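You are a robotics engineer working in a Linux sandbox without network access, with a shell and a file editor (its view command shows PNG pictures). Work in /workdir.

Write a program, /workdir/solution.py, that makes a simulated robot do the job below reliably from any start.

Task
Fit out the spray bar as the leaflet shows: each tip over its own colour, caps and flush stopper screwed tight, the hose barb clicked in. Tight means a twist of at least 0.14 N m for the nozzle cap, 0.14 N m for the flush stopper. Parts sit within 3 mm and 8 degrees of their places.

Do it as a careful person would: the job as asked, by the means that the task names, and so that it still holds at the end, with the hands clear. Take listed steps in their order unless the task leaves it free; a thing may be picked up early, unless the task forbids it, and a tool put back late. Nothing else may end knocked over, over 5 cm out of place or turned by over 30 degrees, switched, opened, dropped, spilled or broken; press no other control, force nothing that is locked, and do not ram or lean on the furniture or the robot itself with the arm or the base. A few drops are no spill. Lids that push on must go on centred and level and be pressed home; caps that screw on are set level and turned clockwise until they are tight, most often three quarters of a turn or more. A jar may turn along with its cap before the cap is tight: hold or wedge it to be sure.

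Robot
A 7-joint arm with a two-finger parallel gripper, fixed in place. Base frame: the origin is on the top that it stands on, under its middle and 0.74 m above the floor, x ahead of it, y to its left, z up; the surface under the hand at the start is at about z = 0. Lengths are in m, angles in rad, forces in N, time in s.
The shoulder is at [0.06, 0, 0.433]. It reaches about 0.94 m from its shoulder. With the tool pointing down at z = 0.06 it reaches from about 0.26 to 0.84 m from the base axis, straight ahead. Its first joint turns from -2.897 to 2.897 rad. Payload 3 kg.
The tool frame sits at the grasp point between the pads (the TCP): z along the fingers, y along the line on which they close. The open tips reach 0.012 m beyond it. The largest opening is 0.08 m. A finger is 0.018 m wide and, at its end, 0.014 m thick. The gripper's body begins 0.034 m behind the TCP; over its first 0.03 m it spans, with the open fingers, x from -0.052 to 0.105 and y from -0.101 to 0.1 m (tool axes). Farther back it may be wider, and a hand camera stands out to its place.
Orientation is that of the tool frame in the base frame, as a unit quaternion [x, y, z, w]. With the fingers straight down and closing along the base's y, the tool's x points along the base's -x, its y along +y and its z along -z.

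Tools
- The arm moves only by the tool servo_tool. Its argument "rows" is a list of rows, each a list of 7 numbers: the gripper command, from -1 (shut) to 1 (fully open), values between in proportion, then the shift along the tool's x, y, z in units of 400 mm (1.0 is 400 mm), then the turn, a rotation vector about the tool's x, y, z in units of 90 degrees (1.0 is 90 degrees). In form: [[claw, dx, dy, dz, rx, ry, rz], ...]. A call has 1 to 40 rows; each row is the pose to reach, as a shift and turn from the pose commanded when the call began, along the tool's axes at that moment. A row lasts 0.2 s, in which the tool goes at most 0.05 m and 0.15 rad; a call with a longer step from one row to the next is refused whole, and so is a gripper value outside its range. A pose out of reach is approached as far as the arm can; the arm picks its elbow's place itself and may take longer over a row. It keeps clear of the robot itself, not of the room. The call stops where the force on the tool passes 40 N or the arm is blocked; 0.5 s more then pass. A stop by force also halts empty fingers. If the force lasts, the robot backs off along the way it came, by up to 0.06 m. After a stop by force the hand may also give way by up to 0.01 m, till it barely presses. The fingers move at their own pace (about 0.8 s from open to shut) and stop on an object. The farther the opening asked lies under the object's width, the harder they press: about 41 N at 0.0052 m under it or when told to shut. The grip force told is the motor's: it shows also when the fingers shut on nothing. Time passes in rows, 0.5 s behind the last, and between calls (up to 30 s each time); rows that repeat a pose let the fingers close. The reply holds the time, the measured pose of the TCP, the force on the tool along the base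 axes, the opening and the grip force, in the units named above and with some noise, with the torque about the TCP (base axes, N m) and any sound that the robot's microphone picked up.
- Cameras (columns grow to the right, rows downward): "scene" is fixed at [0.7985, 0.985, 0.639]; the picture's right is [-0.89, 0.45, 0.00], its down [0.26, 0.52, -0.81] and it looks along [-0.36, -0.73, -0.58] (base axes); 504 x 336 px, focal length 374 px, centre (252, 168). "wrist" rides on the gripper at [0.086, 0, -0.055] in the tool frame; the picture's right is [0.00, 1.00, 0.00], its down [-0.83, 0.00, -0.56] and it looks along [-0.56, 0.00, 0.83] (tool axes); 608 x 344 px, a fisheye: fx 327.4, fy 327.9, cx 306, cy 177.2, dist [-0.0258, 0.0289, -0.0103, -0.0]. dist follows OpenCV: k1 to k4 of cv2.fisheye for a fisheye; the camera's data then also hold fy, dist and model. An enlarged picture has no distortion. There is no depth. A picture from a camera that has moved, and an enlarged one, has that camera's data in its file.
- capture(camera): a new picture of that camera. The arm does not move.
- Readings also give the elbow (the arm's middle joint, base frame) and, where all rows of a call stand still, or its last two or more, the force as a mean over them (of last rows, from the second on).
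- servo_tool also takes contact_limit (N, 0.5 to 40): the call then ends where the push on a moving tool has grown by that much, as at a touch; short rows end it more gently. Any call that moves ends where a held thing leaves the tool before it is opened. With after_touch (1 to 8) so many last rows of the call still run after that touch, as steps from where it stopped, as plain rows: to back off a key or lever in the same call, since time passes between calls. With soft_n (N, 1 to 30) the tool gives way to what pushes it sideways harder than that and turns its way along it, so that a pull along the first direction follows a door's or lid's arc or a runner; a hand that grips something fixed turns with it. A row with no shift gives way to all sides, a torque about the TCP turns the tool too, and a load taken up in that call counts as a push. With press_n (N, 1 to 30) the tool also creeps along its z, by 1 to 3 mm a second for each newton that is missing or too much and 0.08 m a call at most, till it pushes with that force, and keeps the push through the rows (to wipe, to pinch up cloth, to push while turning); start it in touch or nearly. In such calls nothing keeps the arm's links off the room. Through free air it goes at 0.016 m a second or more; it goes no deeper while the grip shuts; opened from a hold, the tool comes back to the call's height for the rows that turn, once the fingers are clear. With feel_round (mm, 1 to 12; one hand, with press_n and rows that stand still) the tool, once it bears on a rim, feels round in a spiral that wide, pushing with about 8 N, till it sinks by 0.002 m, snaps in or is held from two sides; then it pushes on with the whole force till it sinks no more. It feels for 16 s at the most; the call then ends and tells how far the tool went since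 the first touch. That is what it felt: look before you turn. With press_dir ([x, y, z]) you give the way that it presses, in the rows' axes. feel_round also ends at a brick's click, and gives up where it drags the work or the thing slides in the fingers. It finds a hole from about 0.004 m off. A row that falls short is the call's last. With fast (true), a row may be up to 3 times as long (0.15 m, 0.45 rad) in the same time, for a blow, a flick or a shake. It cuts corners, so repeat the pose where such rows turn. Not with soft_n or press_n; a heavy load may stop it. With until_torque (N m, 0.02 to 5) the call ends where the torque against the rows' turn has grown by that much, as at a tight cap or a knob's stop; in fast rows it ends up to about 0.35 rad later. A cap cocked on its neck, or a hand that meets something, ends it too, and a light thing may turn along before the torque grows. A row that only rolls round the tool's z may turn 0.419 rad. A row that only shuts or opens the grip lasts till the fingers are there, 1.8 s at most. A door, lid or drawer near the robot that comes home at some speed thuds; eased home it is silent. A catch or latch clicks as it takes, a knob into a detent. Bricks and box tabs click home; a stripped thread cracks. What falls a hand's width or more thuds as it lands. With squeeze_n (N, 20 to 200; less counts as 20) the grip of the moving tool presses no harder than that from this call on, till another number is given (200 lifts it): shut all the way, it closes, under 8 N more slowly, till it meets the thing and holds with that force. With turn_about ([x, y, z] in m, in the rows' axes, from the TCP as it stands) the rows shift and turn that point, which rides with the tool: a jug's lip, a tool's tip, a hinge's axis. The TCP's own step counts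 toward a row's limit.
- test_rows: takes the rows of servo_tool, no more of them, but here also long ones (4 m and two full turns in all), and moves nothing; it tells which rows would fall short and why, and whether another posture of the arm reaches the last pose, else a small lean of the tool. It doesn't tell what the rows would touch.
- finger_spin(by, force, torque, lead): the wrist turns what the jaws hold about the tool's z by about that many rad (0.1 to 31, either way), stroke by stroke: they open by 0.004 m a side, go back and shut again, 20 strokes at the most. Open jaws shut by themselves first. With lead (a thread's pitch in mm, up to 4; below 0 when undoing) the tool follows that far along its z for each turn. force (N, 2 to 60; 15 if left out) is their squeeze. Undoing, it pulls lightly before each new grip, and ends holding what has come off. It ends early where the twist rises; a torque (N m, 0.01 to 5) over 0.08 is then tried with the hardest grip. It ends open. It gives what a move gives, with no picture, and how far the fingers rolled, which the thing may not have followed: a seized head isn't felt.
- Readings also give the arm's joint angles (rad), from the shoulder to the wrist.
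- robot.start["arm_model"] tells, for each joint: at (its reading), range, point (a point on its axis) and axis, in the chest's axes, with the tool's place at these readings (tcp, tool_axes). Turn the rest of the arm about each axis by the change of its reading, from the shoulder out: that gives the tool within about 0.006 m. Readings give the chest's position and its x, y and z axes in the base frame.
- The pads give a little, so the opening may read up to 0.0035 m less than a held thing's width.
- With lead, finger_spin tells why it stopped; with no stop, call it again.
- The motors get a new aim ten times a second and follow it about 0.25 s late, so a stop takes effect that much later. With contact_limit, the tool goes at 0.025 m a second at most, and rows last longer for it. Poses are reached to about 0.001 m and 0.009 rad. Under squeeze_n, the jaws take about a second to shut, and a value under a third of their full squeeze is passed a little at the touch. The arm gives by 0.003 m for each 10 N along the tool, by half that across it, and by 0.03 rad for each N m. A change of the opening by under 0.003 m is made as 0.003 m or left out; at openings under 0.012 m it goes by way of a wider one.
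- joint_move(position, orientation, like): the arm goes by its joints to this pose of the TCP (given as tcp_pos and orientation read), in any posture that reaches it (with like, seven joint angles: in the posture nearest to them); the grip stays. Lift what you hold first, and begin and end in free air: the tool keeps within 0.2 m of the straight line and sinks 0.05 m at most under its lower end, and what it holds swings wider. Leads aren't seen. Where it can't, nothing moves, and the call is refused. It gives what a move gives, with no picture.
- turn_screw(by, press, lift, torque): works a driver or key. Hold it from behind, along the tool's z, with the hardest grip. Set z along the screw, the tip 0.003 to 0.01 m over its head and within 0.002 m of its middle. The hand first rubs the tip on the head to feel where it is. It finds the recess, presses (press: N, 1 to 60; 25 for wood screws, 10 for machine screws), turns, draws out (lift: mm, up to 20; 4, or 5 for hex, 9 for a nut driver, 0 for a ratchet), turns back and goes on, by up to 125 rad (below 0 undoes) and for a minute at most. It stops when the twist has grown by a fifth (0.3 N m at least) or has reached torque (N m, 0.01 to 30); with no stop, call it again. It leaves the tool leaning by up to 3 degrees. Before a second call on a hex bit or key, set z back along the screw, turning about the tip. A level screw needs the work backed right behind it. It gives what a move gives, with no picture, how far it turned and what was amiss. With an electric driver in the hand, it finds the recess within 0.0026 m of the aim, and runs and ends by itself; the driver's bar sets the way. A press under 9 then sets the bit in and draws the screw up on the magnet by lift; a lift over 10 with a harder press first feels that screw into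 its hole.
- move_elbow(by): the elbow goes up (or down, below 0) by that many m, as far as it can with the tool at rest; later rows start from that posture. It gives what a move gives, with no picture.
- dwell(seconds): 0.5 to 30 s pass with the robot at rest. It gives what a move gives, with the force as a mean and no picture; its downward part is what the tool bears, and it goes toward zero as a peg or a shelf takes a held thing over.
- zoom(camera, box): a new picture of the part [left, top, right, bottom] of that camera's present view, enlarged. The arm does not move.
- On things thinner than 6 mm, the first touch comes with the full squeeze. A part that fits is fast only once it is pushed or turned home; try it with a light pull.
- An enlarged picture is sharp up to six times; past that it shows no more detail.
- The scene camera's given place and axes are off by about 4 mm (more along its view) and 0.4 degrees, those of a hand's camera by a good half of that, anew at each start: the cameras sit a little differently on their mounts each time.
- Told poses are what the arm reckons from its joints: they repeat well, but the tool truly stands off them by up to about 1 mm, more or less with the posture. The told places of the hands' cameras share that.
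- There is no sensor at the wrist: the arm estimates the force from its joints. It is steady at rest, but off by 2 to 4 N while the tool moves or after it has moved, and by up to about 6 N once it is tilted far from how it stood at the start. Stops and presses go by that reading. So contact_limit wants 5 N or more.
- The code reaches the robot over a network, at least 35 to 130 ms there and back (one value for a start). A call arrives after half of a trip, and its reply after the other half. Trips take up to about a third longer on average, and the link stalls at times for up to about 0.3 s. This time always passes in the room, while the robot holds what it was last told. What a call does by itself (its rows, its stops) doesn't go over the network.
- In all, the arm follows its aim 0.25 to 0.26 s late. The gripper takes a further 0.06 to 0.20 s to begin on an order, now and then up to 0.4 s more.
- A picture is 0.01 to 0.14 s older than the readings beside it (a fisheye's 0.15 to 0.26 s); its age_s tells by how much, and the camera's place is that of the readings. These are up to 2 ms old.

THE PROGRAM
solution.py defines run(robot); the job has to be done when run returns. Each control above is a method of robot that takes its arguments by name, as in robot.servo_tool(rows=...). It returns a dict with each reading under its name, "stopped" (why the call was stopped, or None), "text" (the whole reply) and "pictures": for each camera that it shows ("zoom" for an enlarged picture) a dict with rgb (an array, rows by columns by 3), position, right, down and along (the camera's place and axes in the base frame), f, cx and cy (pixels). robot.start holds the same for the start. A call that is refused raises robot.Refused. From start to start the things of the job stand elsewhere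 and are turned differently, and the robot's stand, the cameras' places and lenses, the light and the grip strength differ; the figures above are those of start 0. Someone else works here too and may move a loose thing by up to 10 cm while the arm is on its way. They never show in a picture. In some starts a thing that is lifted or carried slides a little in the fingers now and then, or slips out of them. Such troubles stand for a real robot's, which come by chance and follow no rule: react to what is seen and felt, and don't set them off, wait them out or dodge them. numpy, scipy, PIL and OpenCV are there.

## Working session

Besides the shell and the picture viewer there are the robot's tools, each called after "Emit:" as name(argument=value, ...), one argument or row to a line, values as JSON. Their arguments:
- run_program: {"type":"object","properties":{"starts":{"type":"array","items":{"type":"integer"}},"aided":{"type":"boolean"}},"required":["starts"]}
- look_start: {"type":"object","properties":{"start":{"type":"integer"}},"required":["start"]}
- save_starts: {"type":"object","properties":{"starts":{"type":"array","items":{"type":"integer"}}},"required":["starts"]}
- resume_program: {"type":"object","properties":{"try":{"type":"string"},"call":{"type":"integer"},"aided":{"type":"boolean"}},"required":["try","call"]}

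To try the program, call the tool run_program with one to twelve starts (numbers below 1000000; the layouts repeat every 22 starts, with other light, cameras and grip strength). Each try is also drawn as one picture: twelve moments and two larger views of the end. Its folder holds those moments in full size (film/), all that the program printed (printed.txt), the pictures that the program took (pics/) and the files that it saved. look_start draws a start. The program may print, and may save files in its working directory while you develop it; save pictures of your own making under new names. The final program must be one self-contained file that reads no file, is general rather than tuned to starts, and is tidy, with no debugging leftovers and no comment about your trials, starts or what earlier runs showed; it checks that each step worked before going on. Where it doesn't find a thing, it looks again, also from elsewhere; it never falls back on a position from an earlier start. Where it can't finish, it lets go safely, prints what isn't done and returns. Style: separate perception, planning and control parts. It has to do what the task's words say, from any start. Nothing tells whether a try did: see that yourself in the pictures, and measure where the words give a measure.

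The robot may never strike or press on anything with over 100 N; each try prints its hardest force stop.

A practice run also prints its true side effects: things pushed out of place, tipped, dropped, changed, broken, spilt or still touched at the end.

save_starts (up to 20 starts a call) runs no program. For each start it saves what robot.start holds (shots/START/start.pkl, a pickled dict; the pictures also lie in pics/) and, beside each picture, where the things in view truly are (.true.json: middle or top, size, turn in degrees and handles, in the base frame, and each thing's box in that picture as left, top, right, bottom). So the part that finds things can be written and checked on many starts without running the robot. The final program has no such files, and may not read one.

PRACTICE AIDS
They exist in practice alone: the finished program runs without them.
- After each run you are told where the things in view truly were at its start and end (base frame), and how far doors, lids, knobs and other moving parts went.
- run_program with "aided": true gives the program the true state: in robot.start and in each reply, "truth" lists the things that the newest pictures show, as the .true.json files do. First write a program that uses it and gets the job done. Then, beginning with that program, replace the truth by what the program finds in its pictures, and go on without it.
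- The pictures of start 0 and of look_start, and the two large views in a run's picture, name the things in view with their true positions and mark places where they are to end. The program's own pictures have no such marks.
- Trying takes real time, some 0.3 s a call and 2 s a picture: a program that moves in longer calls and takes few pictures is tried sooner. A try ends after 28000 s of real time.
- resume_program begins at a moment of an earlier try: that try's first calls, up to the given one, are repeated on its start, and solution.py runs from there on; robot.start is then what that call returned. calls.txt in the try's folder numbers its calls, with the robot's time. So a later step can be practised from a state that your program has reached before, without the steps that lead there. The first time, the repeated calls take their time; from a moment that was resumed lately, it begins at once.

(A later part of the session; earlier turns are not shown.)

```bash
cd /workdir && cat src/g_arm.py
```

```text
# ---------------------------------------------------------------------------- control

class Setback(Exception):
    """A step went wrong, but another look and another try may mend it."""


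class DeadEnd(Exception):
    """The job can't go on."""


class Arm:
    """Moves the arm and the fingers, and keeps the newest reading."""

    SHORT = "the arm fell short"

    def __init__(self, robot):
        self.robot, self.reading = robot, robot.start
        self.kinematics = Kinematics(robot.start)
        self.claw = 1.0
        self.load = None                         # the part that was taken, in the tool's frame
        self.offsets = np.zeros(7)               # how far the joints truly stand off their readings
        self._aim = tool_pose(robot.start)

    @property
    def error(self):
        return self.kinematics.errors([self.posture], self.offsets)[0]

    @property
    def pose(self):
        return self.error @ tool_pose(self.reading)

    @property
    def aim(self):
        """The pose last commanded, from which rows are reckoned."""
        return self.error @ self._aim

    @property
    def posture(self):
        return np.array(self.reading["joint angles"])

    @property
    def gap(self):
        return self.reading["finger_gap"]

    @property
    def holding(self):
        return self.load is not None and self.gap > MM

    @property
    def heard(self):
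        return "heard:" in self.reading["text"]

    def _take(self, reading, aim):
        self.reading = reading
        distance, angle = aim.gap_to(tool_pose(reading))
        self._aim = aim if distance < 1.4 * MM and angle < 0.016 and not reading["stopped"] else tool_pose(reading)
        return reading["stopped"] or (self.SHORT if distance > 8 * MM or angle > 0.06 else None)

    def _rows(self, steps):
        return [[self.claw, *row] for row in (np.asarray(steps, float) / np.repeat([0.4, np.pi / 2], 3)).tolist()]

    def _steps(self, poses):
        back = self.aim.inverse()
        return [[*step.p, *rotvec_of(step.R)] for step in (back @ pose for pose in poses)]

    def servo(self, steps, **options):
        """Runs rows of a shift (m) and a turn (rad) in the tool's axes; tells why they stopped short, if they did."""
        aim = self._aim @ Pose(np.array(steps[-1][:3], float), turn(steps[-1][3:]))
        return self._take(self.robot.servo_tool(rows=self._rows(steps), **options), aim)

    def follow(self, poses, **options):
        for first in range(0, len(poses), 40):
            if stopped := self.servo(self._steps(poses[first:first + 40]), **options):
                return stopped
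        return None

    def can_follow(self, poses):
        return not poses or "fall short" not in self.robot.test_rows(rows=self._rows(self._steps(poses)))["text"]

    def move(self, goal, pace=0.012, **options):
        """Goes straight to the pose, by pace metres in a row."""
        return self.follow(line(self.aim, goal, pace), **options)

    def feel_along(self, poses, slow=0.008, force=7):
        """Goes through the poses, the last slow metres creeping, and stops at a touch. Tells how far short it stayed."""
        goal, way = poses[-1], poses[-1].p - poses[-2].p
        near = goal.shifted(-min(slow, np.linalg.norm(way)) * unit(way))
        stops = [self.aim, *poses[:-1], near]
        path = [pose for a, b in zip(stops, stops[1:]) for pose in line(a, b, 5 * MM) + [b]]
        stopped = self.follow(path + [near, *line(near, goal, 1.5 * MM)], contact_limit=force)
        return goal.gap_to(self.pose)[0] if stopped else 0.0

    def open(self, gap):
        claw, self.load = float(np.clip(gap / 0.04 - 1, -0.99, 1)), None
        if abs(claw - self.claw) > 0.03 or self.claw == -1:
            self.claw = claw
            self.servo([np.zeros(6)])

    def grip(self, squeeze=200):
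        self.claw = -1.0
        self.servo([np.zeros(6)], squeeze_n=squeeze)

    def swing(self, posture):
        """Goes to the posture by a joint move."""
        p, R = (x[0] for x in self.kinematics.forward(posture)[:2])
        try:
            return self._take(self.robot.joint_move(position=p.tolist(), orientation=Rotation.from_matrix(R).as_quat().tolist(),
                                                    like=posture.tolist()), Pose(p, R))
        except self.robot.Refused:
            return self.steer(posture)

    def steer(self, posture):
        """Takes the tool along the path that it has on the straight line of the joints to the posture."""
        p, R = self.kinematics.forward(np.linspace(self.posture, posture, 31))[:2]
        strides = max(np.linalg.norm(np.diff(p, axis=0), axis=1).max() / 0.025, np.linalg.norm(rotvec_of(R[1:] @ R[:-1].transpose(0, 2, 1)), axis=1).max() / 0.11)
        poses = list(map(Pose, *self.kinematics.forward(np.linspace(self.posture, posture, int(30 * strides) + 2)[1:])[:2]))
        return next(filter(None, (self.follow(poses[k:k + 25]) for k in range(0, len(poses), 25))), None)

    def travel(self, legs):
        """Goes a route's legs; tells why it stopped short, if it did."""
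        return next(filter(None, (self.steer(posture) if steered else self.swing(posture) for posture, steered in legs)), None)


class Scout:
    """Takes the hand about the room, takes pictures, and keeps the site up to date."""

    def __init__(self, robot):
        self.robot, self.arm, self.eye, self.site = robot, Arm(robot), Eye(robot.start), Site()
        self.surveys = []

    def planner(self, without=None):
        return Planner(self.arm.kinematics, room_of(self.site, without), self.arm.posture, self.site.misses)

    def go(self, ways):
        """Takes the hand to the beginning of the first of the ways that it can get to, and returns that way."""
        load = self.arm.load
        for way in itertools.islice(ways, 6):
            route = self.planner().route(way.posture, self.arm.gap if load else way.gap, load)
            if route is None:
                continue
            if not load:
                self.arm.open(way.gap)
            stopped = self.arm.travel(route)
            if not stopped and self.arm.can_follow(way.poses[1:]):
                return way
            if stopped not in (None, Arm.SHORT):
                raise Setback(f"stopped on the way: {stopped}")
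        raise Setback("no free way leads there")

    def picture(self, box):
        time.sleep(0.3)
        return View(self.robot.zoom(camera="wrist", box=box)["pictures"]["zoom"], self.arm.pose, self.arm.gap, self.eye)

    def snap(self, target, half):
        return self.picture(self.eye.box(self.arm.pose, target, half))

    def look_at(self, target, distance, tilt, half, unlike=(), **options):
        """A view of what lies within half of the target, from another side than the views in unlike."""
        rays = [target - view.camera.p for view in unlike]
        gap = 0.08 if half > 0.1 or options.get("aside") else self.arm.gap
        self.go(self.planner().viewpoints(self.eye, target, distance, tilt, gap, rays, **options))
        return self.snap(target, half)

    def explore(self):
        """Finds the bar, the leaflet and the parts, and learns where the camera truly sits."""
        self.arm.move(self.arm.pose.shifted(max(0.42 - self.arm.pose.p[2], 0) * UP), 0.03)
        overviews = self.find_bar()
        self.surveys = [self.survey(along, -0.02, 0.46) for along in (0, 0.28, -0.26)]
        self.site.leaflet = find_leaflet(overviews + self.surveys, self.site.bar) or self.site.leaflet
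        self.gauge_ports(overviews + self.surveys)
        self.read_knobs()
        self.site.racks = {rack: pose for rack in RACKS if (pose := find_rack(self.surveys, self.site.bar, rack))}
        for view in self.surveys:
            self.site.take_in(view)

    def find_bar(self):
        views, (width, height) = [], self.eye.frame.tolist()
        for azimuth in np.radians((0, 50, -50, 100, -100)):
            R = tool_axes(azimuth + np.pi, -angle_between(self.eye.told.axis, UP))
            self.go(self.planner().sift([Way([Pose(0.45 * flat(azimuth) + 0.62 * UP - R @ self.eye.told.p, R)], 0.01, 0)]))
            views += [self.picture([left, 0, left + height, height]) for left in (0, width - height)]
            self.eye.learn_table(views)
            bar = find_bar(views)
            leaflet = bar and find_leaflet(views, bar)
            if leaflet:
                break
        if bar is None:
            raise DeadEnd("the spray bar can't be found")
        self.site.bar, self.site.leaflet = bar, leaflet
        return views

    def survey(self, along, across, distance, unlike=()):
        """A wide view from above of a place in the bar's frame."""
        return self.look_at(self.site.bar.pose.apply([along, across, 0]), distance, 15 * bool(unlike), distance, unlike, leeway=15)

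    def gauge_ports(self, wide_views):
        """Calibrates on the pads, and on the empty bores seen from all sides, at several distances and all over the picture."""
        site, views, sightings = self.site, [], []
        plan = zip(itertools.cycle((NOZZLES[1], NOZZLES[0], FLUSH, NOZZLES[1], NOZZLES[2], INLET)), itertools.cycle((0.22, 0.17, 0.15, 0.15, 0.24)),
                   itertools.cycle(((0, (0,)), (20, (0,)), (-20, (0,)), (15, (90, -90)))))
        for port, distance, (aside, rolls) in itertools.islice(plan, 24):
            earlier = views[-2:] + [s.view for s in sightings if s.port is port]
            try:
                views.append(self.look_at(site.bar.mouth(port), distance, 30, 0.03, earlier, aside=aside, rolls=rolls, leeway=10))
            except Setback:
                continue
            place = find_bore(views[-1], site.bar, port, 15 * MM if len(sightings) < 3 else 5 * MM)
            if place is None:
                continue
            sightings.append(Sighting(port, views[-1], self.arm.posture, place))
            marks = [mark for view in wide_views for mark in find_pads(view)] if len(sightings) > 6 else []
            self.eye.mount, offsets, site.bar, misfit = calibrate(self.eye, self.arm.kinematics, site.bar, sightings, marks)
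            if len(sightings) > 5 and misfit.max() > MM:
                del sightings[misfit.argmax()]
            elif len(sightings) >= 16:
                break
        if len(sightings) < 7:
            raise DeadEnd("the bar's ports can't be made out")
        self.eye.mount, self.arm.offsets, site.bar, _ = calibrate(self.eye, self.arm.kinematics, site.bar, sightings, marks)

    def read_knobs(self):
        bar = self.site.bar
        for port in NOZZLES:
            knob = bar.pose.apply(KNOB + [port.along * MM, 0, 0])
            bar.paints[port] = read_knob(self.surveys, bar, port) or read_knob([self.look_at(knob, 0.2, 10, 0.04)], bar, port)
            if bar.paints[port] is None:
                raise DeadEnd(f"the colour of the {port.name} can't be told")

    def scan(self, place):
        self.site.take_in(self.look_at(place * [1, 1, 0], 0.36, 0, 0.36, leeway=15))

    def find(self, kind):
        """A loose part of the kind, seen closely from two sides. Looks further and further afield for it."""
        refuted = []
        stations = ((along, across) for across in (0.14, -0.13, 0.01, 0.3) for along in (0, 0.22, -0.22, 0.44, -0.44))
        for _ in range(40):
            guesses = [thing for thing in self.site.loose
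                       if thing.kind is kind and sum(np.linalg.norm(thing.middle - place) < 0.012 for place in refuted) < 2]
            if guesses:
                guess = max(guesses, key=lambda thing: thing.match)
                if thing := self.examine(guess):
                    return thing
                refuted.append(guess.middle)
                self.scan(guess.middle)
            elif station := next(stations, None):
                with contextlib.suppress(Setback):
                    self.site.take_in(self.survey(*station, 0.34))
            else:
                break
        raise DeadEnd(f"no {kind.name} can be found")

    def examine(self, guess):
        """The part that lies about where the guess does, or None."""
        site, kind, views, thing = self.site, guess.kind, [], guess
        site.forget(guess)
        while len(views) < 2 or (len(views) < 3 and thing.match < 0.7):
            views.append(self.look_at(thing.middle, 0.17, 25, 0.06, views))
            place = thing.middle * [1, 1, 0] + np.clip(thing.floor, site.bar.level, None) * UP
            thing = identify(views, kind, place, site.fixtures, 0.02 if len(views) == 1 else 0.012)
            if thing is None or thing.match < 0.4:
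                return None
        for view in views:
            site.take_in(view)
        if thing.match < 0.58:
            return None
        drop = min(thing.floor - site.floors(thing), key=abs)
        if abs(drop) < 2.4 * MM:
            settled = Thing(kind, thing.pose.shifted(-drop * UP))
            thing = Thing(kind, fit(views, settled, (MM, MM, 0.03 * MM, 0.003, 0.003, 0.05), others=site.fixtures, reach=1.5 * MM).pose, thing.match)
        site.loose = [other for other in site.loose if np.linalg.norm(other.middle - thing.middle) > kind.size] + [thing]
        return thing
```

```bash
cd /workdir && cat src/h_job.py; cat tools/wrap.py
```

```text
# Where a part is tried when it doesn't go in at once: ahead and sideways of the hand.
NUDGES = [np.zeros(3), *(radius * MM * flat(np.radians(angle)) for radius, angles in
                         ((1.1, (0, 180, 90, 270)), (2.1, (0, 180, 45, 225, 135, 315, 90, 270))) for angle in angles)]


def if_any(ways):
    """The ways as they are, or None if there are none."""
    first = next(ways, None)
    return first and itertools.chain([first], ways)


class Fitter:
    """Does the leaflet's steps, and checks each of them."""

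    def __init__(self, robot):
        self.scout = Scout(robot)
        self.arm, self.site = self.scout.arm, self.scout.site

    def steps_left(self):
        tips = [TIPS[self.site.bar.paints[port]] for port in NOZZLES]
        steps = [step for kinds in ([STRAINER] * 3, [SEAL] * 3, tips, [CAP] * 3) for step in zip(kinds, NOZZLES)]
        return [(kind, port) for kind, port in steps + [(BARB, INLET), (STOPPER, FLUSH)]
                if all(thing.kind is not kind for thing in self.site.on(port))]

    def work(self):
        setbacks, troubled = collections.Counter(), False
        while steps := self.steps_left():
            kind, port = steps[0]
            try:
                (self.recover if troubled else self.do)(kind, port)
                troubled = False
            except Setback as setback:
                print(f"{kind.name}, {port.name}: {setback}")
                setbacks[kind, port], troubled = setbacks[kind, port] + 1, True
            if setbacks[kind, port] > 12:
                raise DeadEnd(f"the {kind.name} doesn't go onto the {port.name}")

    def do(self, kind, port):
        if port in self.site.unchecked:
            self.look_again(self.site.unchecked[port], [])
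        else:
            self.bring(kind, port)
        thing = self.confirm(port)
        if kind is BARB:
            thing = self.press_home(thing, port)
        elif kind.winged:
            thing = self.screw_down(thing, port)
        del self.site.unchecked[port]
        self.site.fitted.append(thing)

    def recover(self, kind, port):
        """After a setback: lays down what is still held, or looks for what has slipped out. What lies on the nozzles may have suffered."""
        if self.arm.holding:
            self.lay_down(self.site.seat(kind, port))
        elif self.arm.load:
            self.arm.load = None
            self.scout.scan(self.arm.pose.p)
        self.site.distrust()

    def bring(self, kind, port):
        """Fetches a part and sets it on its port. One that lies awkwardly is first brought into the open."""
        seat = self.site.seat(kind, port)
        for _ in range(4):
            thing = self.scout.find(kind)
            planner = self.scout.planner(thing)
            if grasps := if_any(planner.transfers(thing, seat)):
                self.pick(thing, grasps)
                return self.put(seat, port)
            if grasps := if_any(planner.grasps(thing, lifting_poses(thing))):
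                self.pick(thing, grasps)
                self.lay_down(seat)
            else:
                self.drag(thing, planner.drags(thing))
        raise Setback("it can't be taken so that it fits")

    def pick(self, thing, grasps):
        grasp = self.scout.go(grasps)
        view, others = self.scout.snap(thing.middle, 0.04), self.site.around(thing)
        now = thing
        if visible_share(view, thing, others) > 0.4:
            now = fit([view], thing, (1 * MM, 1 * MM, 0.2 * MM, 0.01, 0.01, 0.03), others=others, reach=2 * MM)
            if now.match < 0.4 or np.linalg.norm(now.middle - thing.middle) > 3 * MM:
                raise Setback("it isn't where it was")
        poses = [pose.shifted(now.middle - thing.middle) for pose in grasp.poses]
        sink = 2.5 * MM if thing.kind is SEAL and not thing.perched else 0
        if self.arm.feel_along(poses[:-1] + [poses[-1].shifted(-sink * UP)]) > sink + 2.5 * MM:
            self.site.misses.append(poses[-1])
            self.leave(poses)
            raise Setback("the fingers met something")
        self.arm.grip(20 if thing.kind is SEAL else 200)
        if self.arm.gap < MM or not -4.5 * MM < self.arm.gap - grasp.note < 2 * MM:
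            self.site.misses.append(poses[-1])
            self.arm.open(grasp.gap)
            self.leave(poses)
            raise Setback("the fingers missed it")
        self.site.forget(thing)
        tool = self.arm.pose
        self.arm.load = squared(in_hand(now, tool.shifted(tool.R[:, 1] * tool.local(poses[-1].p)[1])))
        self.leave(poses)
        self.look_in_hand()

    def drag(self, thing, ways):
        """Presses on a part that the fingers can't get round, and draws it into the open."""
        way = self.scout.go(ways)
        over, end, start, touch = way.poses
        self.site.misses.append(touch)
        if self.arm.feel_along(way.poses[:3], 0.003) < 3 * MM:
            self.arm.feel_along([start, touch.shifted(-4 * MM * UP)], force=5)
            self.arm.move(self.arm.pose.shifted(-2.2 * MM * UP))
            self.arm.move(self.arm.aim.shifted(end.p - start.p), 2 * MM, contact_limit=18)
            self.site.forget(thing)
            self.site.note(Thing(thing.kind, thing.pose.shifted(end.p - start.p)))
        self.arm.move(end)
        self.arm.move(over)

    def leave(self, poses):
        """Goes back out along the poses, from the stretch that the hand has got to."""
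        here = self.arm.pose.p
        detours = [np.linalg.norm(a.p - here) + np.linalg.norm(b.p - here) - a.gap_to(b)[0] for a, b in zip(poses, poses[1:])]
        for pose in poses[np.argmin(detours)::-1]:
            if self.arm.move(pose):
                self.arm.move(pose)

    def look_in_hand(self):
        load = self.arm.load
        if not self.arm.holding:
            raise Setback("it slipped out of the fingers")
        self.arm.load = fit_in_hand(self.scout.snap(self.arm.pose.apply(load.middle), 1.5 * load.kind.size + 4 * MM), load)

    def put(self, seat, port):
        """Sets the held part on the port and lets go."""
        arm, kind = self.arm, self.arm.load.kind
        way = self.scout.go(self.scout.planner().placings(arm.load, arm.gap, seat))
        for nudge in NUDGES:
            self.look_in_hand()
            way = next(self.scout.planner().placings(arm.load, arm.gap, way.note, step=360), None)
            if way is None:
                raise Setback("it has shifted in the fingers")
            side = way.poses[0].R[:, 1]
            hover, goal = (pose.shifted(nudge[0] * np.cross(side, UP) + nudge[1] * side) for pose in way.poses)
            beyond = 0.5 * MM + (kind.heights[1] - kind.heights[2]) * MM
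            arm.feel_along([hover, goal.shifted(-beyond * UP)], self.clearance(kind, port) + beyond, 15 if kind is BARB else 9)
            if arm.holding and arm.pose.apply(arm.load.pose.p)[2] < self.site.bar.level + kind.heights[0] * MM:
                self.site.unchecked[port] = Thing(kind, Pose(seat.p, way.note.R))
                return self.release(way.gap, hover)
            arm.move(hover)
        raise Setback("it doesn't go in")

    def clearance(self, kind, port):
        """How far over its seat a part is still clear of the port and of what is on it."""
        tops = [thing.pose.apply(thing.kind.points)[:, 2].max() for thing in self.site.on(port)]
        return max([self.site.bar.mouth(port)[2], *tops]) - self.site.seat(kind, port).p[2] + 3 * MM

    def release(self, gap, hover):
        self.arm.open(gap)
        self.arm.move(hover, 0.01)

    def lay_down(self, seat):
        """Lays the held part on bare table, if it can be so that it is easy to take to the seat from there."""
        load = self.arm.load
        places = free_places(self.site, self.scout.surveys, self.arm.pose.p)[:30:3]
        way = self.scout.go(self.scout.planner().stagings(load, self.arm.gap, places, seat))
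        if not self.arm.holding:
            raise Setback("it slipped out of the fingers")
        self.arm.feel_along([way.poses[0], way.poses[-1].shifted(-0.5 * MM * UP)])
        self.release(way.gap, way.poses[0])
        self.site.note(Thing(load.kind, way.note))

    def confirm(self, port):
        """The unchecked part as it sits on its port. If it doesn't, it counts as loose again, and so does what came out with it."""
        thing = self.site.unchecked[port]
        if seated := self.check_seal(thing, port) if thing.kind is SEAL else self.check_seat(thing):
            self.site.unchecked[port] = seated
            return seated
        if find_bore(self.scout.snap(thing.middle, 0.035), self.site.bar, port, MM) is not None:
            self.site.fitted = [other for other in self.site.fitted if other not in self.site.on(port)]
        self.scout.scan(thing.middle)
        self.site.note(self.site.unchecked.pop(port))
        raise Setback("it doesn't sit right")

    def look_again(self, thing, views):
        views.append(self.scout.look_at(thing.middle, 0.16, 40, 0.035, views))

    def check_seat(self, thing):
        """The part as it is seen to sit where it should, or None. In doubt, it is looked at from other sides."""
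        views = [self.scout.snap(thing.middle, 0.035)]
        while not (seated := sits_right(views[-1], thing, self.site)) and len(views) < 4:
            self.look_again(thing, views)
        return seated

    def check_seal(self, seal, port):
        """The seal if it is seen to lie flat, patted down if need be; None if it isn't there."""
        views, states = [self.scout.snap(seal.middle, 0.035)], []
        while len(states) < 8:
            states.append(seal_state(views[-1], seal, self.site, port))
            if states[-1] == "flat":
                return seal
            if states[-2:] == ["missing"] * 2 or states[-3:] == [None] * 3:
                return None
            if states[-1] == "askew":
                self.pat_down(seal)
            self.look_again(seal, views)
        raise DeadEnd(f"the seal hangs askew on the {port.name}")

    def pat_down(self, seal):
        """Presses a seal that hangs askew down round the strainer's stem."""
        way = self.scout.go(self.scout.planner().pats(seal))
        self.site.misses.append(way.poses[-1])
        self.arm.feel_along([way.poses[0], way.poses[-1].shifted(-4 * MM * UP)], 0.014, 11)
        self.release(28 * MM, way.poses[0])

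    def take_from_above(self, thing):
        """Lowers the upright, open hand round a part on its port. Returns the way that it came."""
        height, opening = UPRIGHT_HOLDS[thing.kind]
        yaws = heading(thing.pose.R[:, 0]) + np.radians(np.arange(0, 360, 180 if thing.kind.winged else 30))
        poses = [Pose(thing.pose.p + height * MM * UP, tool_axes(yaw)) for yaw in yaws]
        way = self.scout.go(self.scout.planner().sift([Way([pose.shifted(0.045 * UP), pose], opening * MM, 0) for pose in poses]))
        if self.arm.feel_along(way.poses) > 2 * MM:
            self.leave(way.poses)
            raise Setback("the fingers met something")
        return way

    def screw_down(self, thing, port):
        """Turns a cap or the stopper clockwise, half a turn at a time, till it is tight."""
        way = self.take_from_above(thing)
        home = self.site.seat(thing.kind, port, home=True)
        pose, turned, tight = way.poses[-1], 0.0, False
        while not tight and turned < 9 * np.pi:
            while self.arm.posture[6] > -0.9:
                self.arm.servo([[0, 0, 0, 0, 0, -angle] for angle in np.linspace(0, np.pi, 10)[1:]])
                pose = pose.turned(np.pi * UP)
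            self.arm.move(pose)
            self.arm.grip()
            angle, tight = self.twist(press=turned == 0)
            turned += angle
            self.arm.open(way.gap)
            sunk = min(thing.pose.p[2] - home.p[2], PITCH * turned / (2 * np.pi))
            pose = Pose(way.poses[-1].p - sunk * UP, pose.turned(-angle * UP).R)
        self.arm.move(pose.shifted(0.045 * UP))
        reckoned = self.site.unchecked[port] = Thing(thing.kind, Pose(thing.pose.p - sunk * UP, turn(-turned * UP) @ thing.pose.R))
        screwed = Thing(thing.kind, Pose(home.p, reckoned.pose.R))
        seen = tight and self.check_seat(screwed)
        if not seen and not (tight and reckoned.pose.p[2] - home.p[2] < 0.5 * MM):
            raise Setback("it doesn't screw down")
        return seen or screwed

    def twist(self, press):
        """Turns what the fingers hold by half a turn. Returns the angle turned and whether it has come tight.

        It is tight when the torque ends a turn, and ends the next one again at once.
        """
        turned, last_stop = 0.0, None
        while turned < np.pi - 0.05 or last_stop is not None:
            before, rest = self.arm.pose.R, np.pi - turned if last_stop is None else 0.6
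            angles = np.linspace(0, rest, int(rest / (0.2 if last_stop is None else 0.05)) + 2)[1:]
            stopped = self.arm.servo([[0, 0, angle / (2 * np.pi) * PITCH, 0, 0, angle] for angle in angles], until_torque=0.35,
                                     **({"press_n": 5} if press else {}))
            turned += (-rotvec_of(self.arm.pose.R @ before.T)[2] + 1) % (2 * np.pi) - 1
            if stopped and "torque" not in stopped:
                break
            if stopped and last_stop is not None and turned - last_stop < 0.25:
                return last_stop, True
            last_stop = turned if stopped else None
        return turned, False

    def press_home(self, thing, port):
        """Pushes the barb straight down till it clicks and withstands a light pull."""
        way = self.take_from_above(thing)
        self.arm.grip()
        for force in (30, 34, 38):
            self.arm.move(way.poses[-1].shifted(-0.02 * UP), 0.8 * MM, contact_limit=force)
            clicked = self.arm.heard
            self.arm.move(way.poses[-1].shifted(-MM * UP), 2 * MM)
            if fast := clicked or self.arm.move(way.poses[-1].shifted(6 * MM * UP), 0.7 * MM, contact_limit=8):
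                break
        self.release(way.gap, way.poses[0])
        home = Thing(BARB, self.site.seat(BARB, port, home=True))
        if not (fast and (self.check_seat(home) or clicked)):
            raise Setback("it doesn't click home")
        return home

    def stand_clear(self):
        """Lets go of what is still held, on the table or on whatever lies under the hand, and lifts the hand."""
        if self.arm.holding:
            with contextlib.suppress(Setback):
                self.lay_down(self.site.seat(self.arm.load.kind, NOZZLES[1]))
        if self.arm.holding:
            self.arm.feel_along([self.arm.pose, self.arm.pose.shifted(-self.arm.pose.p[2] * UP)])
            self.arm.open(self.arm.gap + 8 * MM)
        self.arm.move(self.arm.pose.shifted(max(0.17 - self.arm.pose.p[2], 0) * UP), contact_limit=15)


def run(robot):
    fitter, undone = Fitter(robot), "all steps"
    try:
        fitter.scout.explore()
        undone = None
        fitter.work()
    except (Setback, DeadEnd, robot.Refused) as trouble:
        print(f"Giving up: {trouble}")
    fitter.stand_clear()
    undone = undone or ", ".join(f"{kind.name} ({port.name})" for kind, port in fitter.steps_left())
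    print(f"Not done: {undone}" if undone else "The spray bar is fitted out.")


# ======================= development only: tracing
import pickle as _pk, functools as _ft
np.set_printoptions(precision=4, suppress=True, linewidth=200)
_LOG=[]; _T0=time.time(); _S={}; _TR=open('trace.txt','w')
def _p(*a):
    print(*a,file=_TR,flush=True)
def _d(x):
    if isinstance(x,Thing):
        return '<%s %s fl%.1f tilt%.0f yaw%.0f m%.2f>'%(x.kind.name,np.round(x.middle*1000,1),x.floor*1000,np.degrees(angle_between(x.pose.axis,UP)),np.degrees(heading(x.pose.R[:,0] if abs(x.pose.axis[2])>0.9 else x.pose.axis)),x.match)
    if isinstance(x,Way):
        R=x.poses[-1].R; return '<way %s c%.1f pitch%.0f yaw%.0f n%d gap%.0f>'%(np.round(x.poses[-1].p*1000,1),x.cost,-np.degrees(np.arcsin(R[2,0])),np.degrees(heading(np.cross(R[:,1],UP))),len(x.poses),x.gap*1000)
    if isinstance(x,(Kind,Port)): return x.name
    if isinstance(x,Pose): return str(np.round(x.p*1000,1))
    if isinstance(x,View): return '<view %d>'%getattr(x,'n',-1)
    if isinstance(x,(float,np.floating)): return '%.4f'%x
    if isinstance(x,(list,tuple)): return '['+' '.join(map(_d,x[:3]))+']' if len(x)<6 else '[%d]'%len(x)
    return str(x)[:60] if isinstance(x,(int,str,bool,type(None),np.ndarray)) else type(x).__name__
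def _wrap(owner,name,show=True):
    f=getattr(owner,name) if not isinstance(owner,dict) else owner[name]
    @_ft.wraps(f)
    def g(*a,**k):
        t=time.time(); args=' '.join(_d(x) for x in a[(0 if isinstance(owner,dict) else 1):])
        if show is None: _p('>>',name,args)
        try: r=f(*a,**k)
        except Exception as e:
            _p('  !',name,type(e).__name__,e); raise
        if show: _p('  ',name,args,'->',_d(r),'(%.1fs)'%(time.time()-t))
        return r
    owner.__setitem__(name,g) if isinstance(owner,dict) else setattr(owner,name,g)
_KEYS=('clock','tcp_pos','orientation','wrist_force','moment','finger_gap','finger_force','joint angles','elbow','chest position','chest axes','joints allow','truth','mean force','stops so far')
class _Robot:
    def __init__(s,r): s.r=r; s.start=r.start; s.Refused=r.Refused; s.n=0; s.truth=r.start.get('truth')
    def __getattr__(s,name):
        def f(**k):
            s.n+=1; t=time.time()
            try: l=getattr(s.r,name)(**k)
            except s.Refused as e: _p('   #%d'%s.n,name,'REFUSED',e); raise
            if name=='test_rows':
                if 'every row' not in l['text']: _p('     #%d'%s.n,l['text'][:150])
                return l
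            if name=='zoom': s.truth=l.get('truth'); return l
            x=[y[:110] for y in l['text'].split('\n') if not y.startswith(_KEYS)]
            if x: _S.setdefault('sounds',[]).append(x)
            _p('     #%d'%s.n,name[:5],len(k.get('rows',[])),{a:b for a,b in k.items() if a not in('rows','position','orientation','like')} or '','t%.0f'%l['clock'],np.round(np.array(l['tcp_pos'])*1000,1),'F',l['wrist_force'],'Mz',l['moment'][2],'gap',round(l['finger_gap']*1000,1),'q7',l['joint angles'][6],
               'qerr%.2f'%np.abs(np.array(k['like'])-l['joint angles']).max() if 'like' in k else '',x or '','(%.1fs)'%(time.time()-t))
            return l
        return f
_pic=Scout.picture
def _picture(self,box):
    v=_pic(self,box); v.n=len(_LOG); _S['scout']=self
    _LOG.append(dict(jpg=cv2.imencode('.png',v.rgb)[1],f=v.f,c=v.centre,tool=(v.tool.p,v.tool.R),gap=v.gap,call=self.robot.n,truth=self.robot.truth,q=self.arm.posture,
        loose=[(t.kind.name,t.pose.p,t.pose.R,t.match) for t in self.site.loose],fitted=[(t.kind.name,t.pose.p,t.pose.R,t.match) for t in self.site.fitted]))
    tr=self.robot.truth or []
    c=v.on_level(v.frame/2,0.03); near=[t for t in tr if 'leaflet' not in t['name'] and np.linalg.norm(v.project(np.array(t['centre']))-v.frame/2)<130] if v.f>900 else []
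    _p('     #%d'%self.robot.n,'view',v.n,*['TRUE %s %s tilt%s yaw%s z%s'%(t['name'],t['centre'],t['tilt'],t['yaw'],t.get('foot_top_z')) for t in near])
    return v
Scout.picture=_picture
_fih=fit_in_hand
def fit_in_hand(view,load):
    t=time.time(); r=_fih(view,load); _LOG[view.n]['load']=[(x.kind.name,x.pose.p,x.pose.R,x.match) for x in(load,r)]
    _p('   in hand',_d(Thing(r.kind,view.tool@r.pose,r.match)),'moved',np.round((r.middle-load.middle)*1000,1),np.round(np.degrees(rotvec_of(r.pose.R@load.pose.R.T)),1),'(%.1fs)'%(time.time()-t)); return r
_fit=fit
def fit(views,thing,*a,**k):
    r=_fit(views,thing,*a,**k)
    if _sys._getframe(1).f_code.co_name in('pick','sits_right'): _p('   fit',_d(views),_d(r),'moved',np.round((r.middle-thing.middle)*1000,1))
    return r
import sys as _sys
_cal=calibrate
def calibrate(eye,kin,bar,S,M):
    mount,o,b,res=out=_cal(eye,kin,bar,S,M); m=eye.told.inverse()@mount; a=np.round(heading(b.pose.R[:,0])/(np.pi/4))*np.pi/4
    _p('   calib',len(S),len(M),'bar',np.round(b.pose.p@turn(a*UP)*1000,1),'%.2f'%np.degrees(heading(b.pose.R[:,0])),'mount',np.round(m.p*1000,1),np.round(rotvec_of(m.R)*1000,1),'joints',np.round(o*1000,1),'res %.2f %.2f'%(1000*np.sqrt(np.mean(res**2)),1000*res.max())); return out
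for _n in('seal_state','sits_right','find_bar','find_leaflet','find_rack'): _wrap(globals(),_n)
for _n in('go','examine'): _wrap(Scout,_n)
_wrap(Site,'take_in'); _wrap(Arm,'feel_along')
for _n in('do','pick','put','lay_down','screw_down','press_home','drag','check_seat','check_seal','pat_down'): _wrap(Fitter,_n,None)
_wrap(Scout,'scan',None); _wrap(Fitter,'twist')
_steer=Arm.steer
def steer(self,q):
    a=self.posture; r=_steer(self,q); _p('   steer dq',np.round(q-a,2),'qoff %.2f'%np.abs(self.posture-q).max(),r or ''); return r
Arm.steer=steer
_ex=Scout.explore
def _explore(self):
    _ex(self)
    for t in self.site.loose: _p('   loose',_d(t),np.round(self.site.bar.pose.local(t.middle)[:2],3))
Scout.explore=_explore
_MAXSET=5; _print=print
def print(*a,**k):
    _print(*a,**k)
    if _sys._getframe(1).f_code.co_name=='work':
        _p('>> setback',*a); _S['setbacks']=_S.get('setbacks',0)+1
        if _S['setbacks']>_MAXSET: raise DeadEnd('dev abort')
_run=run
def run(robot):
    try: _run(_Robot(robot))
    finally:
        sc=_S.get('scout'); print('real %.0f s'%(time.time()-_T0),'views',len(_LOG))
        if sc and sc.site.bar:
            P=lambda p:p and (p.p,p.R)
            _pk.dump(dict(views=_LOG,start=robot.start,mount=P(sc.eye.mount),table=sc.eye.table,bar=P(sc.site.bar.pose),joints=sc.arm.offsets,leaflet=P(sc.site.leaflet),racks=[P(sc.site.racks.get(k)) for k in RACKS]),open('log.pkl','wb'))
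```

```bash
cd /workdir && ls runs | tail -12; cat tools/cut.sh; grep -n "#10[0-9] \|#9[6-9] \|#11[0-2] " runs/034_start151/trace.txt | cut -c1-260 | head -30
```

```text
027_start131
028_start123
029_start123
030_start123
031_start105
032_start123
033_start123
034_start139
034_start145
034_start147
034_start151
035_start151
#!/bin/sh
# cut.sh RUN PATTERN N [SKIP] : N condensed lines of the trace from the (SKIP+1)-th match on
f=runs/$1/trace.txt; n=$(grep -n -- "$2" $f | sed -n "$((${4:-0}+1))p" | cut -d: -f1); n=$((n-${B:-0}))
sed -n "$n,$((n+$3))p" $f | sed 's/TRUE nozzle strainer/S/g; s/TRUE rubber seal/R/g; s/TRUE //g; s/Mz [-0-9.]* //; s/q7 [-0-9.]* //; s/contact_limit/cl/; s/  */ /g; s/\[ /[/g' | cut -c1-${W:-170}
196:     #96 servo 4  t191 [729.2 463.4 100.8] F [-1.0, 0.6, 0.4] Mz -0.02 gap 14.7 q7 -3.286   (1.6s)
199:     #97 view 27
200:     #98 servo 23  t198 [742.6 447.4  98. ] F [0.2, 1.6, 0.2] Mz 0.01 gap 14.7 q7 -1.103   (3.0s)
203:     #99 view 28
208:     #100 servo 1  t203 [742.5 447.8  97.9] F [0.1, 1.5, 0.1] Mz 0.03 gap 19.7 q7 -1.105   (2.1s)
209:     #101 servo 8  t205 [750.2 480.6 100. ] F [-0.4, 0.9, -0.1] Mz -0.08 gap 19.7 q7 -0.403   (1.8s)
212:     #103 view 29 TRUE nozzle strainer [0.748, 0.479, 0.017] tilt0 yaw-137.0 z[0.0, 0.033]
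214:     #104 servo 21 {'contact_limit': 7} t210 [749.9 480.2  40.6] F [-0.2, 1.2, 0.1] Mz -0.09 gap 19.7 q7 -0.305   (2.5s)
216:     #105 servo 1 {'squeeze_n': 200} t212 [749.8 480.2  40.5] F [0.4, 1.4, -0.1] Mz -0.08 gap 0.0 q7 -0.305   (0.8s)
217:     #106 servo 1  t213 [749.9 480.2  40.5] F [0.4, 1.5, -0.1] Mz -0.08 gap 19.9 q7 -0.305   (0.8s)
218:     #107 servo 6  t214 [750.2 479.8  99.7] F [-0.3, 0.7, 0.4] Mz 0.09 gap 19.9 q7 -0.396   (1.1s)
223:     #108 servo 4  t216 [750.1 479.7 179.5] F [0.2, 0.9, 0.2] Mz -0.07 gap 19.9 q7 -0.414   (1.0s)
225:     #109 joint 0  t218 [682.3 275.6 191.2] F [0.9, 1.3, -0.8] Mz 0.01 gap 19.9 q7 -1.15 qerr0.01  (1.4s)
226:     #110 joint 0  t221 [324.9 106.2 188.1] F [0.6, 0.0, 0.1] Mz -0.17 gap 19.9 q7 -1.848 qerr0.06  (1.3s)
227:     #111 servo 2  t222 [324.8 106.9 147.5] F [-0.3, 0.0, 0.7] Mz 0.0 gap 19.9 q7 -1.665   (0.6s)
230:     #112 view 30 TRUE nozzle strainer [0.336, 0.103, 0.071] tilt0 yaw-114.0 z[0.054, 0.087]
```

```bash
cd /workdir && grep -n "calib" runs/034_start151/trace.txt | tail -3 | cut -c1-250; cat tools/dev.py; cat tools/show.py; cat tools/picks.py
```

```text
120:   calib 15 19 bar [ 400.  -165.6    0.3] 44.81 mount [ 1.5 -0.2  3.8] [-4.1 -5.   1.3] joints [ 0.   0.3 -0.2 -0.5 -2.   0.  -5.4] res 0.31 0.65
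124:   calib 16 19 bar [ 399.9 -165.6    0.2] 44.80 mount [ 1.6 -0.2  3.8] [-3.9 -5.4  1.4] joints [ 0.   0.5 -0.4 -0.6 -2.5 -0.  -5.3] res 0.31 0.63
125:   calib 16 19 bar [ 399.9 -165.6    0.2] 44.80 mount [ 1.6 -0.2  3.8] [-3.9 -5.4  1.4] joints [-0.   0.5 -0.4 -0.6 -2.5 -0.  -5.3] res 0.31 0.63
"""exec'd by the offline scripts: loads src and adds drawing helpers"""
import glob,pickle,sys,time
for _f in sorted(glob.glob('src/[a-z]_*.py')): exec(compile(open(_f).read(),_f,'exec'))
from tools.data import *
from tools.mont import mont
np.set_printoptions(precision=4,suppress=True,linewidth=170)
def view_of(l,eye): return View(l['pic'],tool_pose(l['arm']),l['arm']['finger_gap'],eye)
def bgr(v): return np.ascontiguousarray(v.rgb[...,::-1])
def draw_solids(im,v,solids,c=(0,255,0)):
    for piece,pose in solids:
        cv2.polylines(im,[cv2.convexHull(np.round(np.clip(v.project(pose.apply(piece.points)),-1e4,1e4)*16).astype(np.int32))],True,c,1,cv2.LINE_AA,4)
    return im
def draw_thing(im,v,t,c=(0,255,0),others=()):
    _,px,_=outline(v,t,others)
    for p in px: cv2.circle(im,tuple(np.round(p*16).astype(int)),10,c,-1,cv2.LINE_AA,4)
    return im
def crop(im,c,h,out=None):
    o=out or 2*h; z=o/(2*h)
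    return cv2.warpAffine(im,np.array([[z,0,o/2-z*c[0]],[0,z,o/2-z*c[1]]]),(o,o),flags=cv2.INTER_CUBIC)
def label(im,t,row=0): cv2.putText(im,t,(3,13+14*row),0,0.45,(0,255,255),1); return im
def tilt_of(p): return np.degrees(angle_between(p.axis,UP))
CAL=pickle.load(open('/workdir/tools/calib.pkl','rb'))
def setup(r):
    L=log(r); eye=Eye(L[-1]['start']); eye.learn_table([view_of(l,eye) for l in L if l['tag']=='over'])
    c=CAL[r]; eye.mount=Pose(c[0],c[1]); return L,eye,Bar(Pose(c[2],c[3]),dict(zip(NOZZLES,('yellow','purple','green'))))
def zoomed(v,P,half,out=600,gain=1.5):
    import copy; v=copy.copy(v); c=v.project(P); h=half*v.scale(P); z=out/(2*h)
    im=crop(np.clip(bgr(v)*gain,0,255).astype(np.uint8),c,h,out); v.centre=(v.centre-c)*z+out/2; v.f*=z; v.frame=np.array([out,out]); return im,v
def start0():
    L=pickle.load(open('runs/007_start0/log.pkl','rb')); eye=Eye(pickle.load(open('shots/0/start.pkl','rb')))
    eye.learn_table([view_of(l,eye) for l in L[32:]])
    bar=Bar(Pose(np.array([0.435,0.2717,0]),turn(np.pi/4*UP)),{},{})
    P=dict(F=FLUSH,Y=NOZZLES[0],P=NOZZLES[1],G=NOZZLES[2],I=INLET)
    S=[find_bore(view_of(l,eye),bar,P[l['tag'][4]],0.006) for l in L if l['tag'].startswith('port')]
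    S=[s for s in S if s and angle_between(s.view.camera.R@s.place,-UP)>0.3]
    bar,res=calibrate(eye,bar,S); return L,eye,bar,res
KN={'nozzle strainer':STRAINER,'rubber seal':SEAL,'nozzle cap':CAP,'hose barb':BARB,'flush stopper':STOPPER,**{p+' nozzle tip':k for p,k in TIPS.items()}}
LEAF={r:Pose(*x) for r,x in pickle.load(open('/workdir/tools/leaf.pkl','rb')).items()}
def true_things(r,L=None):
    """things from the truth; lying ones by the pictures"""
    L,eye,bar=setup(r); out=[]
    for t in L[-1]['truth']:
        if t['name'] not in KN: continue
        k=KN[t['name']]
        if t['tilt']==0 and not k.winged: out.append(Thing(k,Pose(np.array([*t['centre'][:2],t['foot_top_z'][0]]),np.eye(3)))); continue
        V=[view_of(l,eye) for l in L if l['tag'] in(t['name'],'survey')]; V=[v for v in V if v.holds(v.project(np.array(t['centre'])),15) and not v.cover(v.fingers,3)[tuple(v.project(np.array(t['centre'])).astype(int)[::-1])]]
        V.sort(key=lambda v:-v.f); fl=0.005*(t['foot_top_z'][0]>0.003) if t['tilt']==0 else 0.005*(t['centre'][2]>0.0125)
        f=identify(V[:1],k,np.array([*t['centre'][:2],fl]),bar.solids,0.012)
        out.append(Thing(k,f.pose.shifted([0,0,fl-f.floor]),f.match))
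    return out
KB={k.name:k for k in KINDS}
def load(run):
    """a dev run's log: (log, eye, site, view getter)"""
    r=sorted(glob.glob('runs/%s*'%run))[-1] if not run.startswith('runs') else run
    G=pickle.load(open(r+'/log.pkl','rb')); eye=Eye(G['start']); eye.table=G['table']; eye.mount=Pose(*G['mount']); site=Site()
    site.bar=Bar(Pose(*G['bar']),{}); site.leaflet=G['leaflet'] and Pose(*G['leaflet'])
    site.racks={k:Pose(site.bar.pose.apply(np.append(k.place,0)*MM),site.bar.pose.R) for k in RACKS}
    def V(n):
        l=G['views'][n]; site.loose,site.fitted=([Thing(KB[k],Pose(p,R),m) for k,p,R,m in l[x]] for x in('loose','fitted'))
        v=View(dict(rgb=cv2.imdecode(l['jpg'],1),f=l['f'],cx=l['c'][0],cy=l['c'][1]),Pose(*l['tool']),l['gap'],eye); v.n=n; v.truth=l['truth']
        v.loads=[Thing(KB[k],v.tool@Pose(p,R),m) for k,p,R,m in l.get('load',[])]
        return v
    return G,eye,site,V
def sheet(ims,cols,out='/tmp/m.png'):
    ims=list(ims); ims+=[np.zeros_like(ims[0])]*(-len(ims)%cols); cv2.imwrite(out,np.vstack([np.hstack(ims[i:i+cols]) for i in range(0,len(ims),cols)]))
def draw_terms(im,w,v,t,others=(),span=0.6*MM):
    P,px,nr=outline(v,t,others); off,cl=find_edges(v,t.kind.paint,px,nr,max(span*v.scale(t.middle),2))
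    for p,o,c,n in zip(w.project(P),off,cl,nr):
        good=c>0.5 and abs(o)/v.scale(t.middle)<0.4*MM
        cv2.circle(im,tuple(np.round(p*16).astype(int)),20,(0,255,0) if good else (0,255,255) if c>0.5 else (0,0,255),-1,cv2.LINE_AA,4)
    return im
def world(r,upto=14):
    """layout r with the first upto parts fitted: site, planner factory, kinematics"""
    L,eye,bar=setup(r); site=Site(); site.bar=bar; site.leaflet=LEAF[r]
    site.racks={k:Pose(bar.pose.apply(np.append(k.place,0)*MM),bar.pose.R) for k in RACKS}
    kin=Kinematics(L[-1]['start']); q=kin.inverse([Pose(bar.pose.p+0.25*UP,tool_axes(heading(bar.pose.p)+np.pi))])[0][0]
    steps=[(k,p) for ks in([STRAINER]*3,[SEAL]*3,[TIPS[c] for c in('yellow','purple','green')],[CAP]*3) for k,p in zip(ks,NOZZLES)]+[(BARB,INLET),(STOPPER,FLUSH)]
    site.fitted=[Thing(k,site.seat(k,p,True)) for k,p in steps[:upto]]; site.surveys=[view_of(l,eye) for l in L if l['tag']=='survey']
    return site,lambda without=None:Planner(kin,room_of(site,without),q,[]),eye
RUNS=sorted(glob.glob('runs/01[34]_*'))
def recal(run):
    """an old run's log with the new calibration applied"""
    G,eye,site,V=load(run); S=[]; kin=Kinematics(G['start'])
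    for n in range(5,min(26,len(G["views"]))):
        v=V(n)
        if G['views'][n]['loose']: break
        if v.f<1000: continue
        p=min(PORTS,key=lambda p:np.linalg.norm(v.project(site.bar.mouth(p))-v.frame/2)); s=find_bore(v,site.bar,p,3*MM)
        if s is not None: S.append(Sighting(p,v,G['views'][n]['q'],s))
    M=[m for v in [V(n) for n in range(8) if V(n).f<700] for m in find_pads(v)]
    eye.mount,off,site.bar,res=calibrate(eye,kin,site.bar,S,M)
    def W(n):
        v=V(n); e=kin.errors([G['views'][n]['q']],off)[0]; v.tool=e@v.tool; v.loads=[Thing(t.kind,e@t.pose,t.match) for t in v.loads]; return v
    return G,eye,site,W
"""show.py RUN x,y,z|c half cols n n n : crops of logged views (c = picture's middle, f = full picture)"""
exec(open('tools/dev.py').read())
ims=[]
for spec in ' '.join(sys.argv[2:]).split('/'):
    run,at,half,*ns=spec.split(); G,eye,site,V=load(run); size=1520//int(sys.argv[1])
    for n in map(int,ns):
        v=V(n)
        if at=='f': im=cv2.resize(np.clip(bgr(v)*1.3,0,255).astype(np.uint8),(size,size),interpolation=cv2.INTER_AREA); import copy; w=copy.copy(v); z=size/v.frame[0]; w.f=v.f*z; w.centre=v.centre*z; w.frame=np.array([size,size])
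        else: im,w=zoomed(v,v.loads[-1].middle if at=='h' else np.array(at.split(','),float)*MM,float(half)*MM,size)
        if at=='h': draw_thing(im,w,v.loads[0],(0,0,255)); draw_thing(im,w,v.loads[1])
        ims.append(label(im,'%s %d'%(run[-3:],n)))
sheet(ims,int(sys.argv[1]))
import glob,re,sys
kind=sys.argv[1]; rows=[]
for r in sorted(x for p in sys.argv[2:] for x in glob.glob('/workdir/runs/%s*'%p)):
    try: L=open(r+'/trace.txt').read().split('\n')
    except: continue
    for i,l in enumerate(L):
        if l.startswith('>> pick <') and kind in l:
            B=[]
            for x in L[i+1:]:
                if x.startswith('>> '): break
                B.append(x)
            B='\n'.join(B); g=re.search(r'go .* <way \[(.*?)\] c([\d.]+) pitch([-\d]+)',B); s=re.search(r'squeeze.*t\d+ \[(.*?)\] F \[(.*?)\].*gap ([\d.]+)',B); h=re.search(r'in hand.* m([\d.]+)> moved (.*\])',B)
            if g and s: rows.append((int(g[3]),r[-12:].replace('_start',':'),re.search(r'fl[-\d.]+ tilt\d+',l)[0],'c'+g[2],'z%s'%g[1].split()[2],'dz%.1f'%(float(s[1].split()[2])-float(g[1].split()[2])),'Fz'+s[2].split()[2],'gap'+s[3],h and re.sub(r'\s+',' ',h[2]) or 'MISS'))
for x in sorted(rows): print(*x)
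```

```bash
cd /workdir && sed -n 186,222p runs/034_start151/trace.txt | cut -c1-230; ls runs/035_start151 runs/035_start151/pics | head -30; cat runs/035_start151/printed.txt | head -20
```

```text
     #91 servo 1  t182 [335.9 102.2  92.5] F [-0.2, 0.0, 0.1] Mz -0.03 gap 14.7 q7 -0.873   (1.6s)
     #92 servo 5  t183 [335.5 102.3 138. ] F [0.3, 0.9, 0.0] Mz 0.03 gap 14.7 q7 -1.023   (1.0s)
>> check_seat <strainer [336.1 102.3  70.7] fl54.2 tilt0 yaw-15 m1.00>
     #93 view 26 TRUE nozzle strainer [0.336, 0.103, 0.071] tilt0 yaw-114.0 z[0.054, 0.087] TRUE nozzle cap [0.361, 0.062, 0.01] tilt0 yaw-70.0 z[0.0, 0.02]
   fit [<view 26>] <strainer [335.8 102.2  71.2] fl54.7 tilt0 yaw-15 m1.00> moved [-0.2 -0.1  0.5]
   sits_right <view 26> <strainer [336.1 102.3  70.7] fl54.2 tilt0 yaw-15 m1.00> Site -> <strainer [336.1 102.3  70.7] fl54.2 tilt0 yaw-15 m1.00> (0.0s)
>> do strainer middle nozzle
     #94 servo 2  t186 [335.5 103.2 178.3] F [-0.3, 0.2, -0.5] Mz 0.04 gap 14.7 q7 -1.241   (1.2s)
   steer dq [-0.06 -0.11 -0.   -0.04  0.35 -0.07 -0.4 ] qoff 0.18 
     #95 joint 0  t190 [729.2 462.9 179.8] F [-0.2, 1.2, -0.8] Mz 0.02 gap 14.7 q7 -3.279 qerr0.03  (2.5s)
     #96 servo 4  t191 [729.2 463.4 100.8] F [-1.0, 0.6, 0.4] Mz -0.02 gap 14.7 q7 -3.286   (1.6s)
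   steer dq [ 0.02  0.18 -0.02 -0.12  0.04 -0.06 -0.02] qoff 0.02 
   go [30] -> <way [729.7 462.6 100.3] c0.8 pitch-22 yaw-140 n1 gap15> (5.3s)
     #97 view 27
     #98 servo 23  t198 [742.6 447.4  98. ] F [0.2, 1.6, 0.2] Mz 0.01 gap 14.7 q7 -1.103   (3.0s)
   steer dq [-0.05  0.14 -0.01 -0.34  0.21  0.41  2.26] qoff 0.29 
   go [30] -> <way [742.7 447.2  98.4] c1.3 pitch16 yaw80 n1 gap15> (3.1s)
     #99 view 28
   take_in <view 27> -> None (0.3s)
   take_in <view 28> -> None (0.5s)
   examine <strainer [746.7 477.7  16.9] fl0.3 tilt0 yaw-0 m0.73> -> <strainer [749.1 479.4  16.8] fl0.2 tilt0 yaw-2 m0.90> (16.0s)
>> pick <strainer [749.1 479.4  16.8] fl0.2 tilt0 yaw-2 m0.90> chain
     #100 servo 1  t203 [742.5 447.8  97.9] F [0.1, 1.5, 0.1] Mz 0.03 gap 19.7 q7 -1.105   (2.1s)
     #101 servo 8  t205 [750.2 480.6 100. ] F [-0.4, 0.9, -0.1] Mz -0.08 gap 19.7 q7 -0.403   (1.8s)
   steer dq [-0.06 -0.04  0.24  0.14 -0.49 -0.39  0.95] qoff 0.63 
   go chain -> <way [750.  480.2  40.2] c3.9 pitch24 yaw40 n2 gap20> (4.1s)
     #103 view 29 TRUE nozzle strainer [0.748, 0.479, 0.017] tilt0 yaw-137.0 z[0.0, 0.033]
   fit [<view 29>] <strainer [749.3 478.9  16.8] fl0.3 tilt0 yaw-2 m0.93> moved [ 0.2 -0.5  0. ]
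     #104 servo 21 {'contact_limit': 7} t210 [749.9 480.2  40.6] F [-0.2, 1.2, 0.1] Mz -0.09 gap 19.7 q7 -0.305   (2.5s)
   feel_along [[750.2 479.8 100.2] [750.2 479.8  40.2]] -> 0.0000 (2.5s)
     #105 servo 1 {'squeeze_n': 200} t212 [749.8 480.2  40.5] F [0.4, 1.4, -0.1] Mz -0.08 gap 0.0 q7 -0.305   (0.8s)
     #106 servo 1  t213 [749.9 480.2  40.5] F [0.4, 1.5, -0.1] Mz -0.08 gap 19.9 q7 -0.305   (0.8s)
     #107 servo 6  t214 [750.2 479.8  99.7] F [-0.3, 0.7, 0.4] Mz 0.09 gap 19.9 q7 -0.396   (1.1s)
  ! pick Setback the fingers missed it
  ! do Setback the fingers missed it
>> setback strainer, middle nozzle: the fingers missed it
>> do strainer first nozzle
runs/035_start151:
calls.txt
film
film.png
printed.txt
solution.py
Traceback (most recent call last):
  File "solution.py", line 2121, in run
    arm=Arm(robot); eye=Eye(robot.start); arm.claw=arm.gap/0.04-1
                        ~~~^^^^^^^^^^^^^
  File "solution.py", line 386, in __init__
    picture = start["pictures"]["wrist"]
              ~~~~~~~~~~~~~~~~~^^^^^^^^^
KeyError: 'wrist'ls: cannot access 'runs/035_start151/pics': No such file or directory
```

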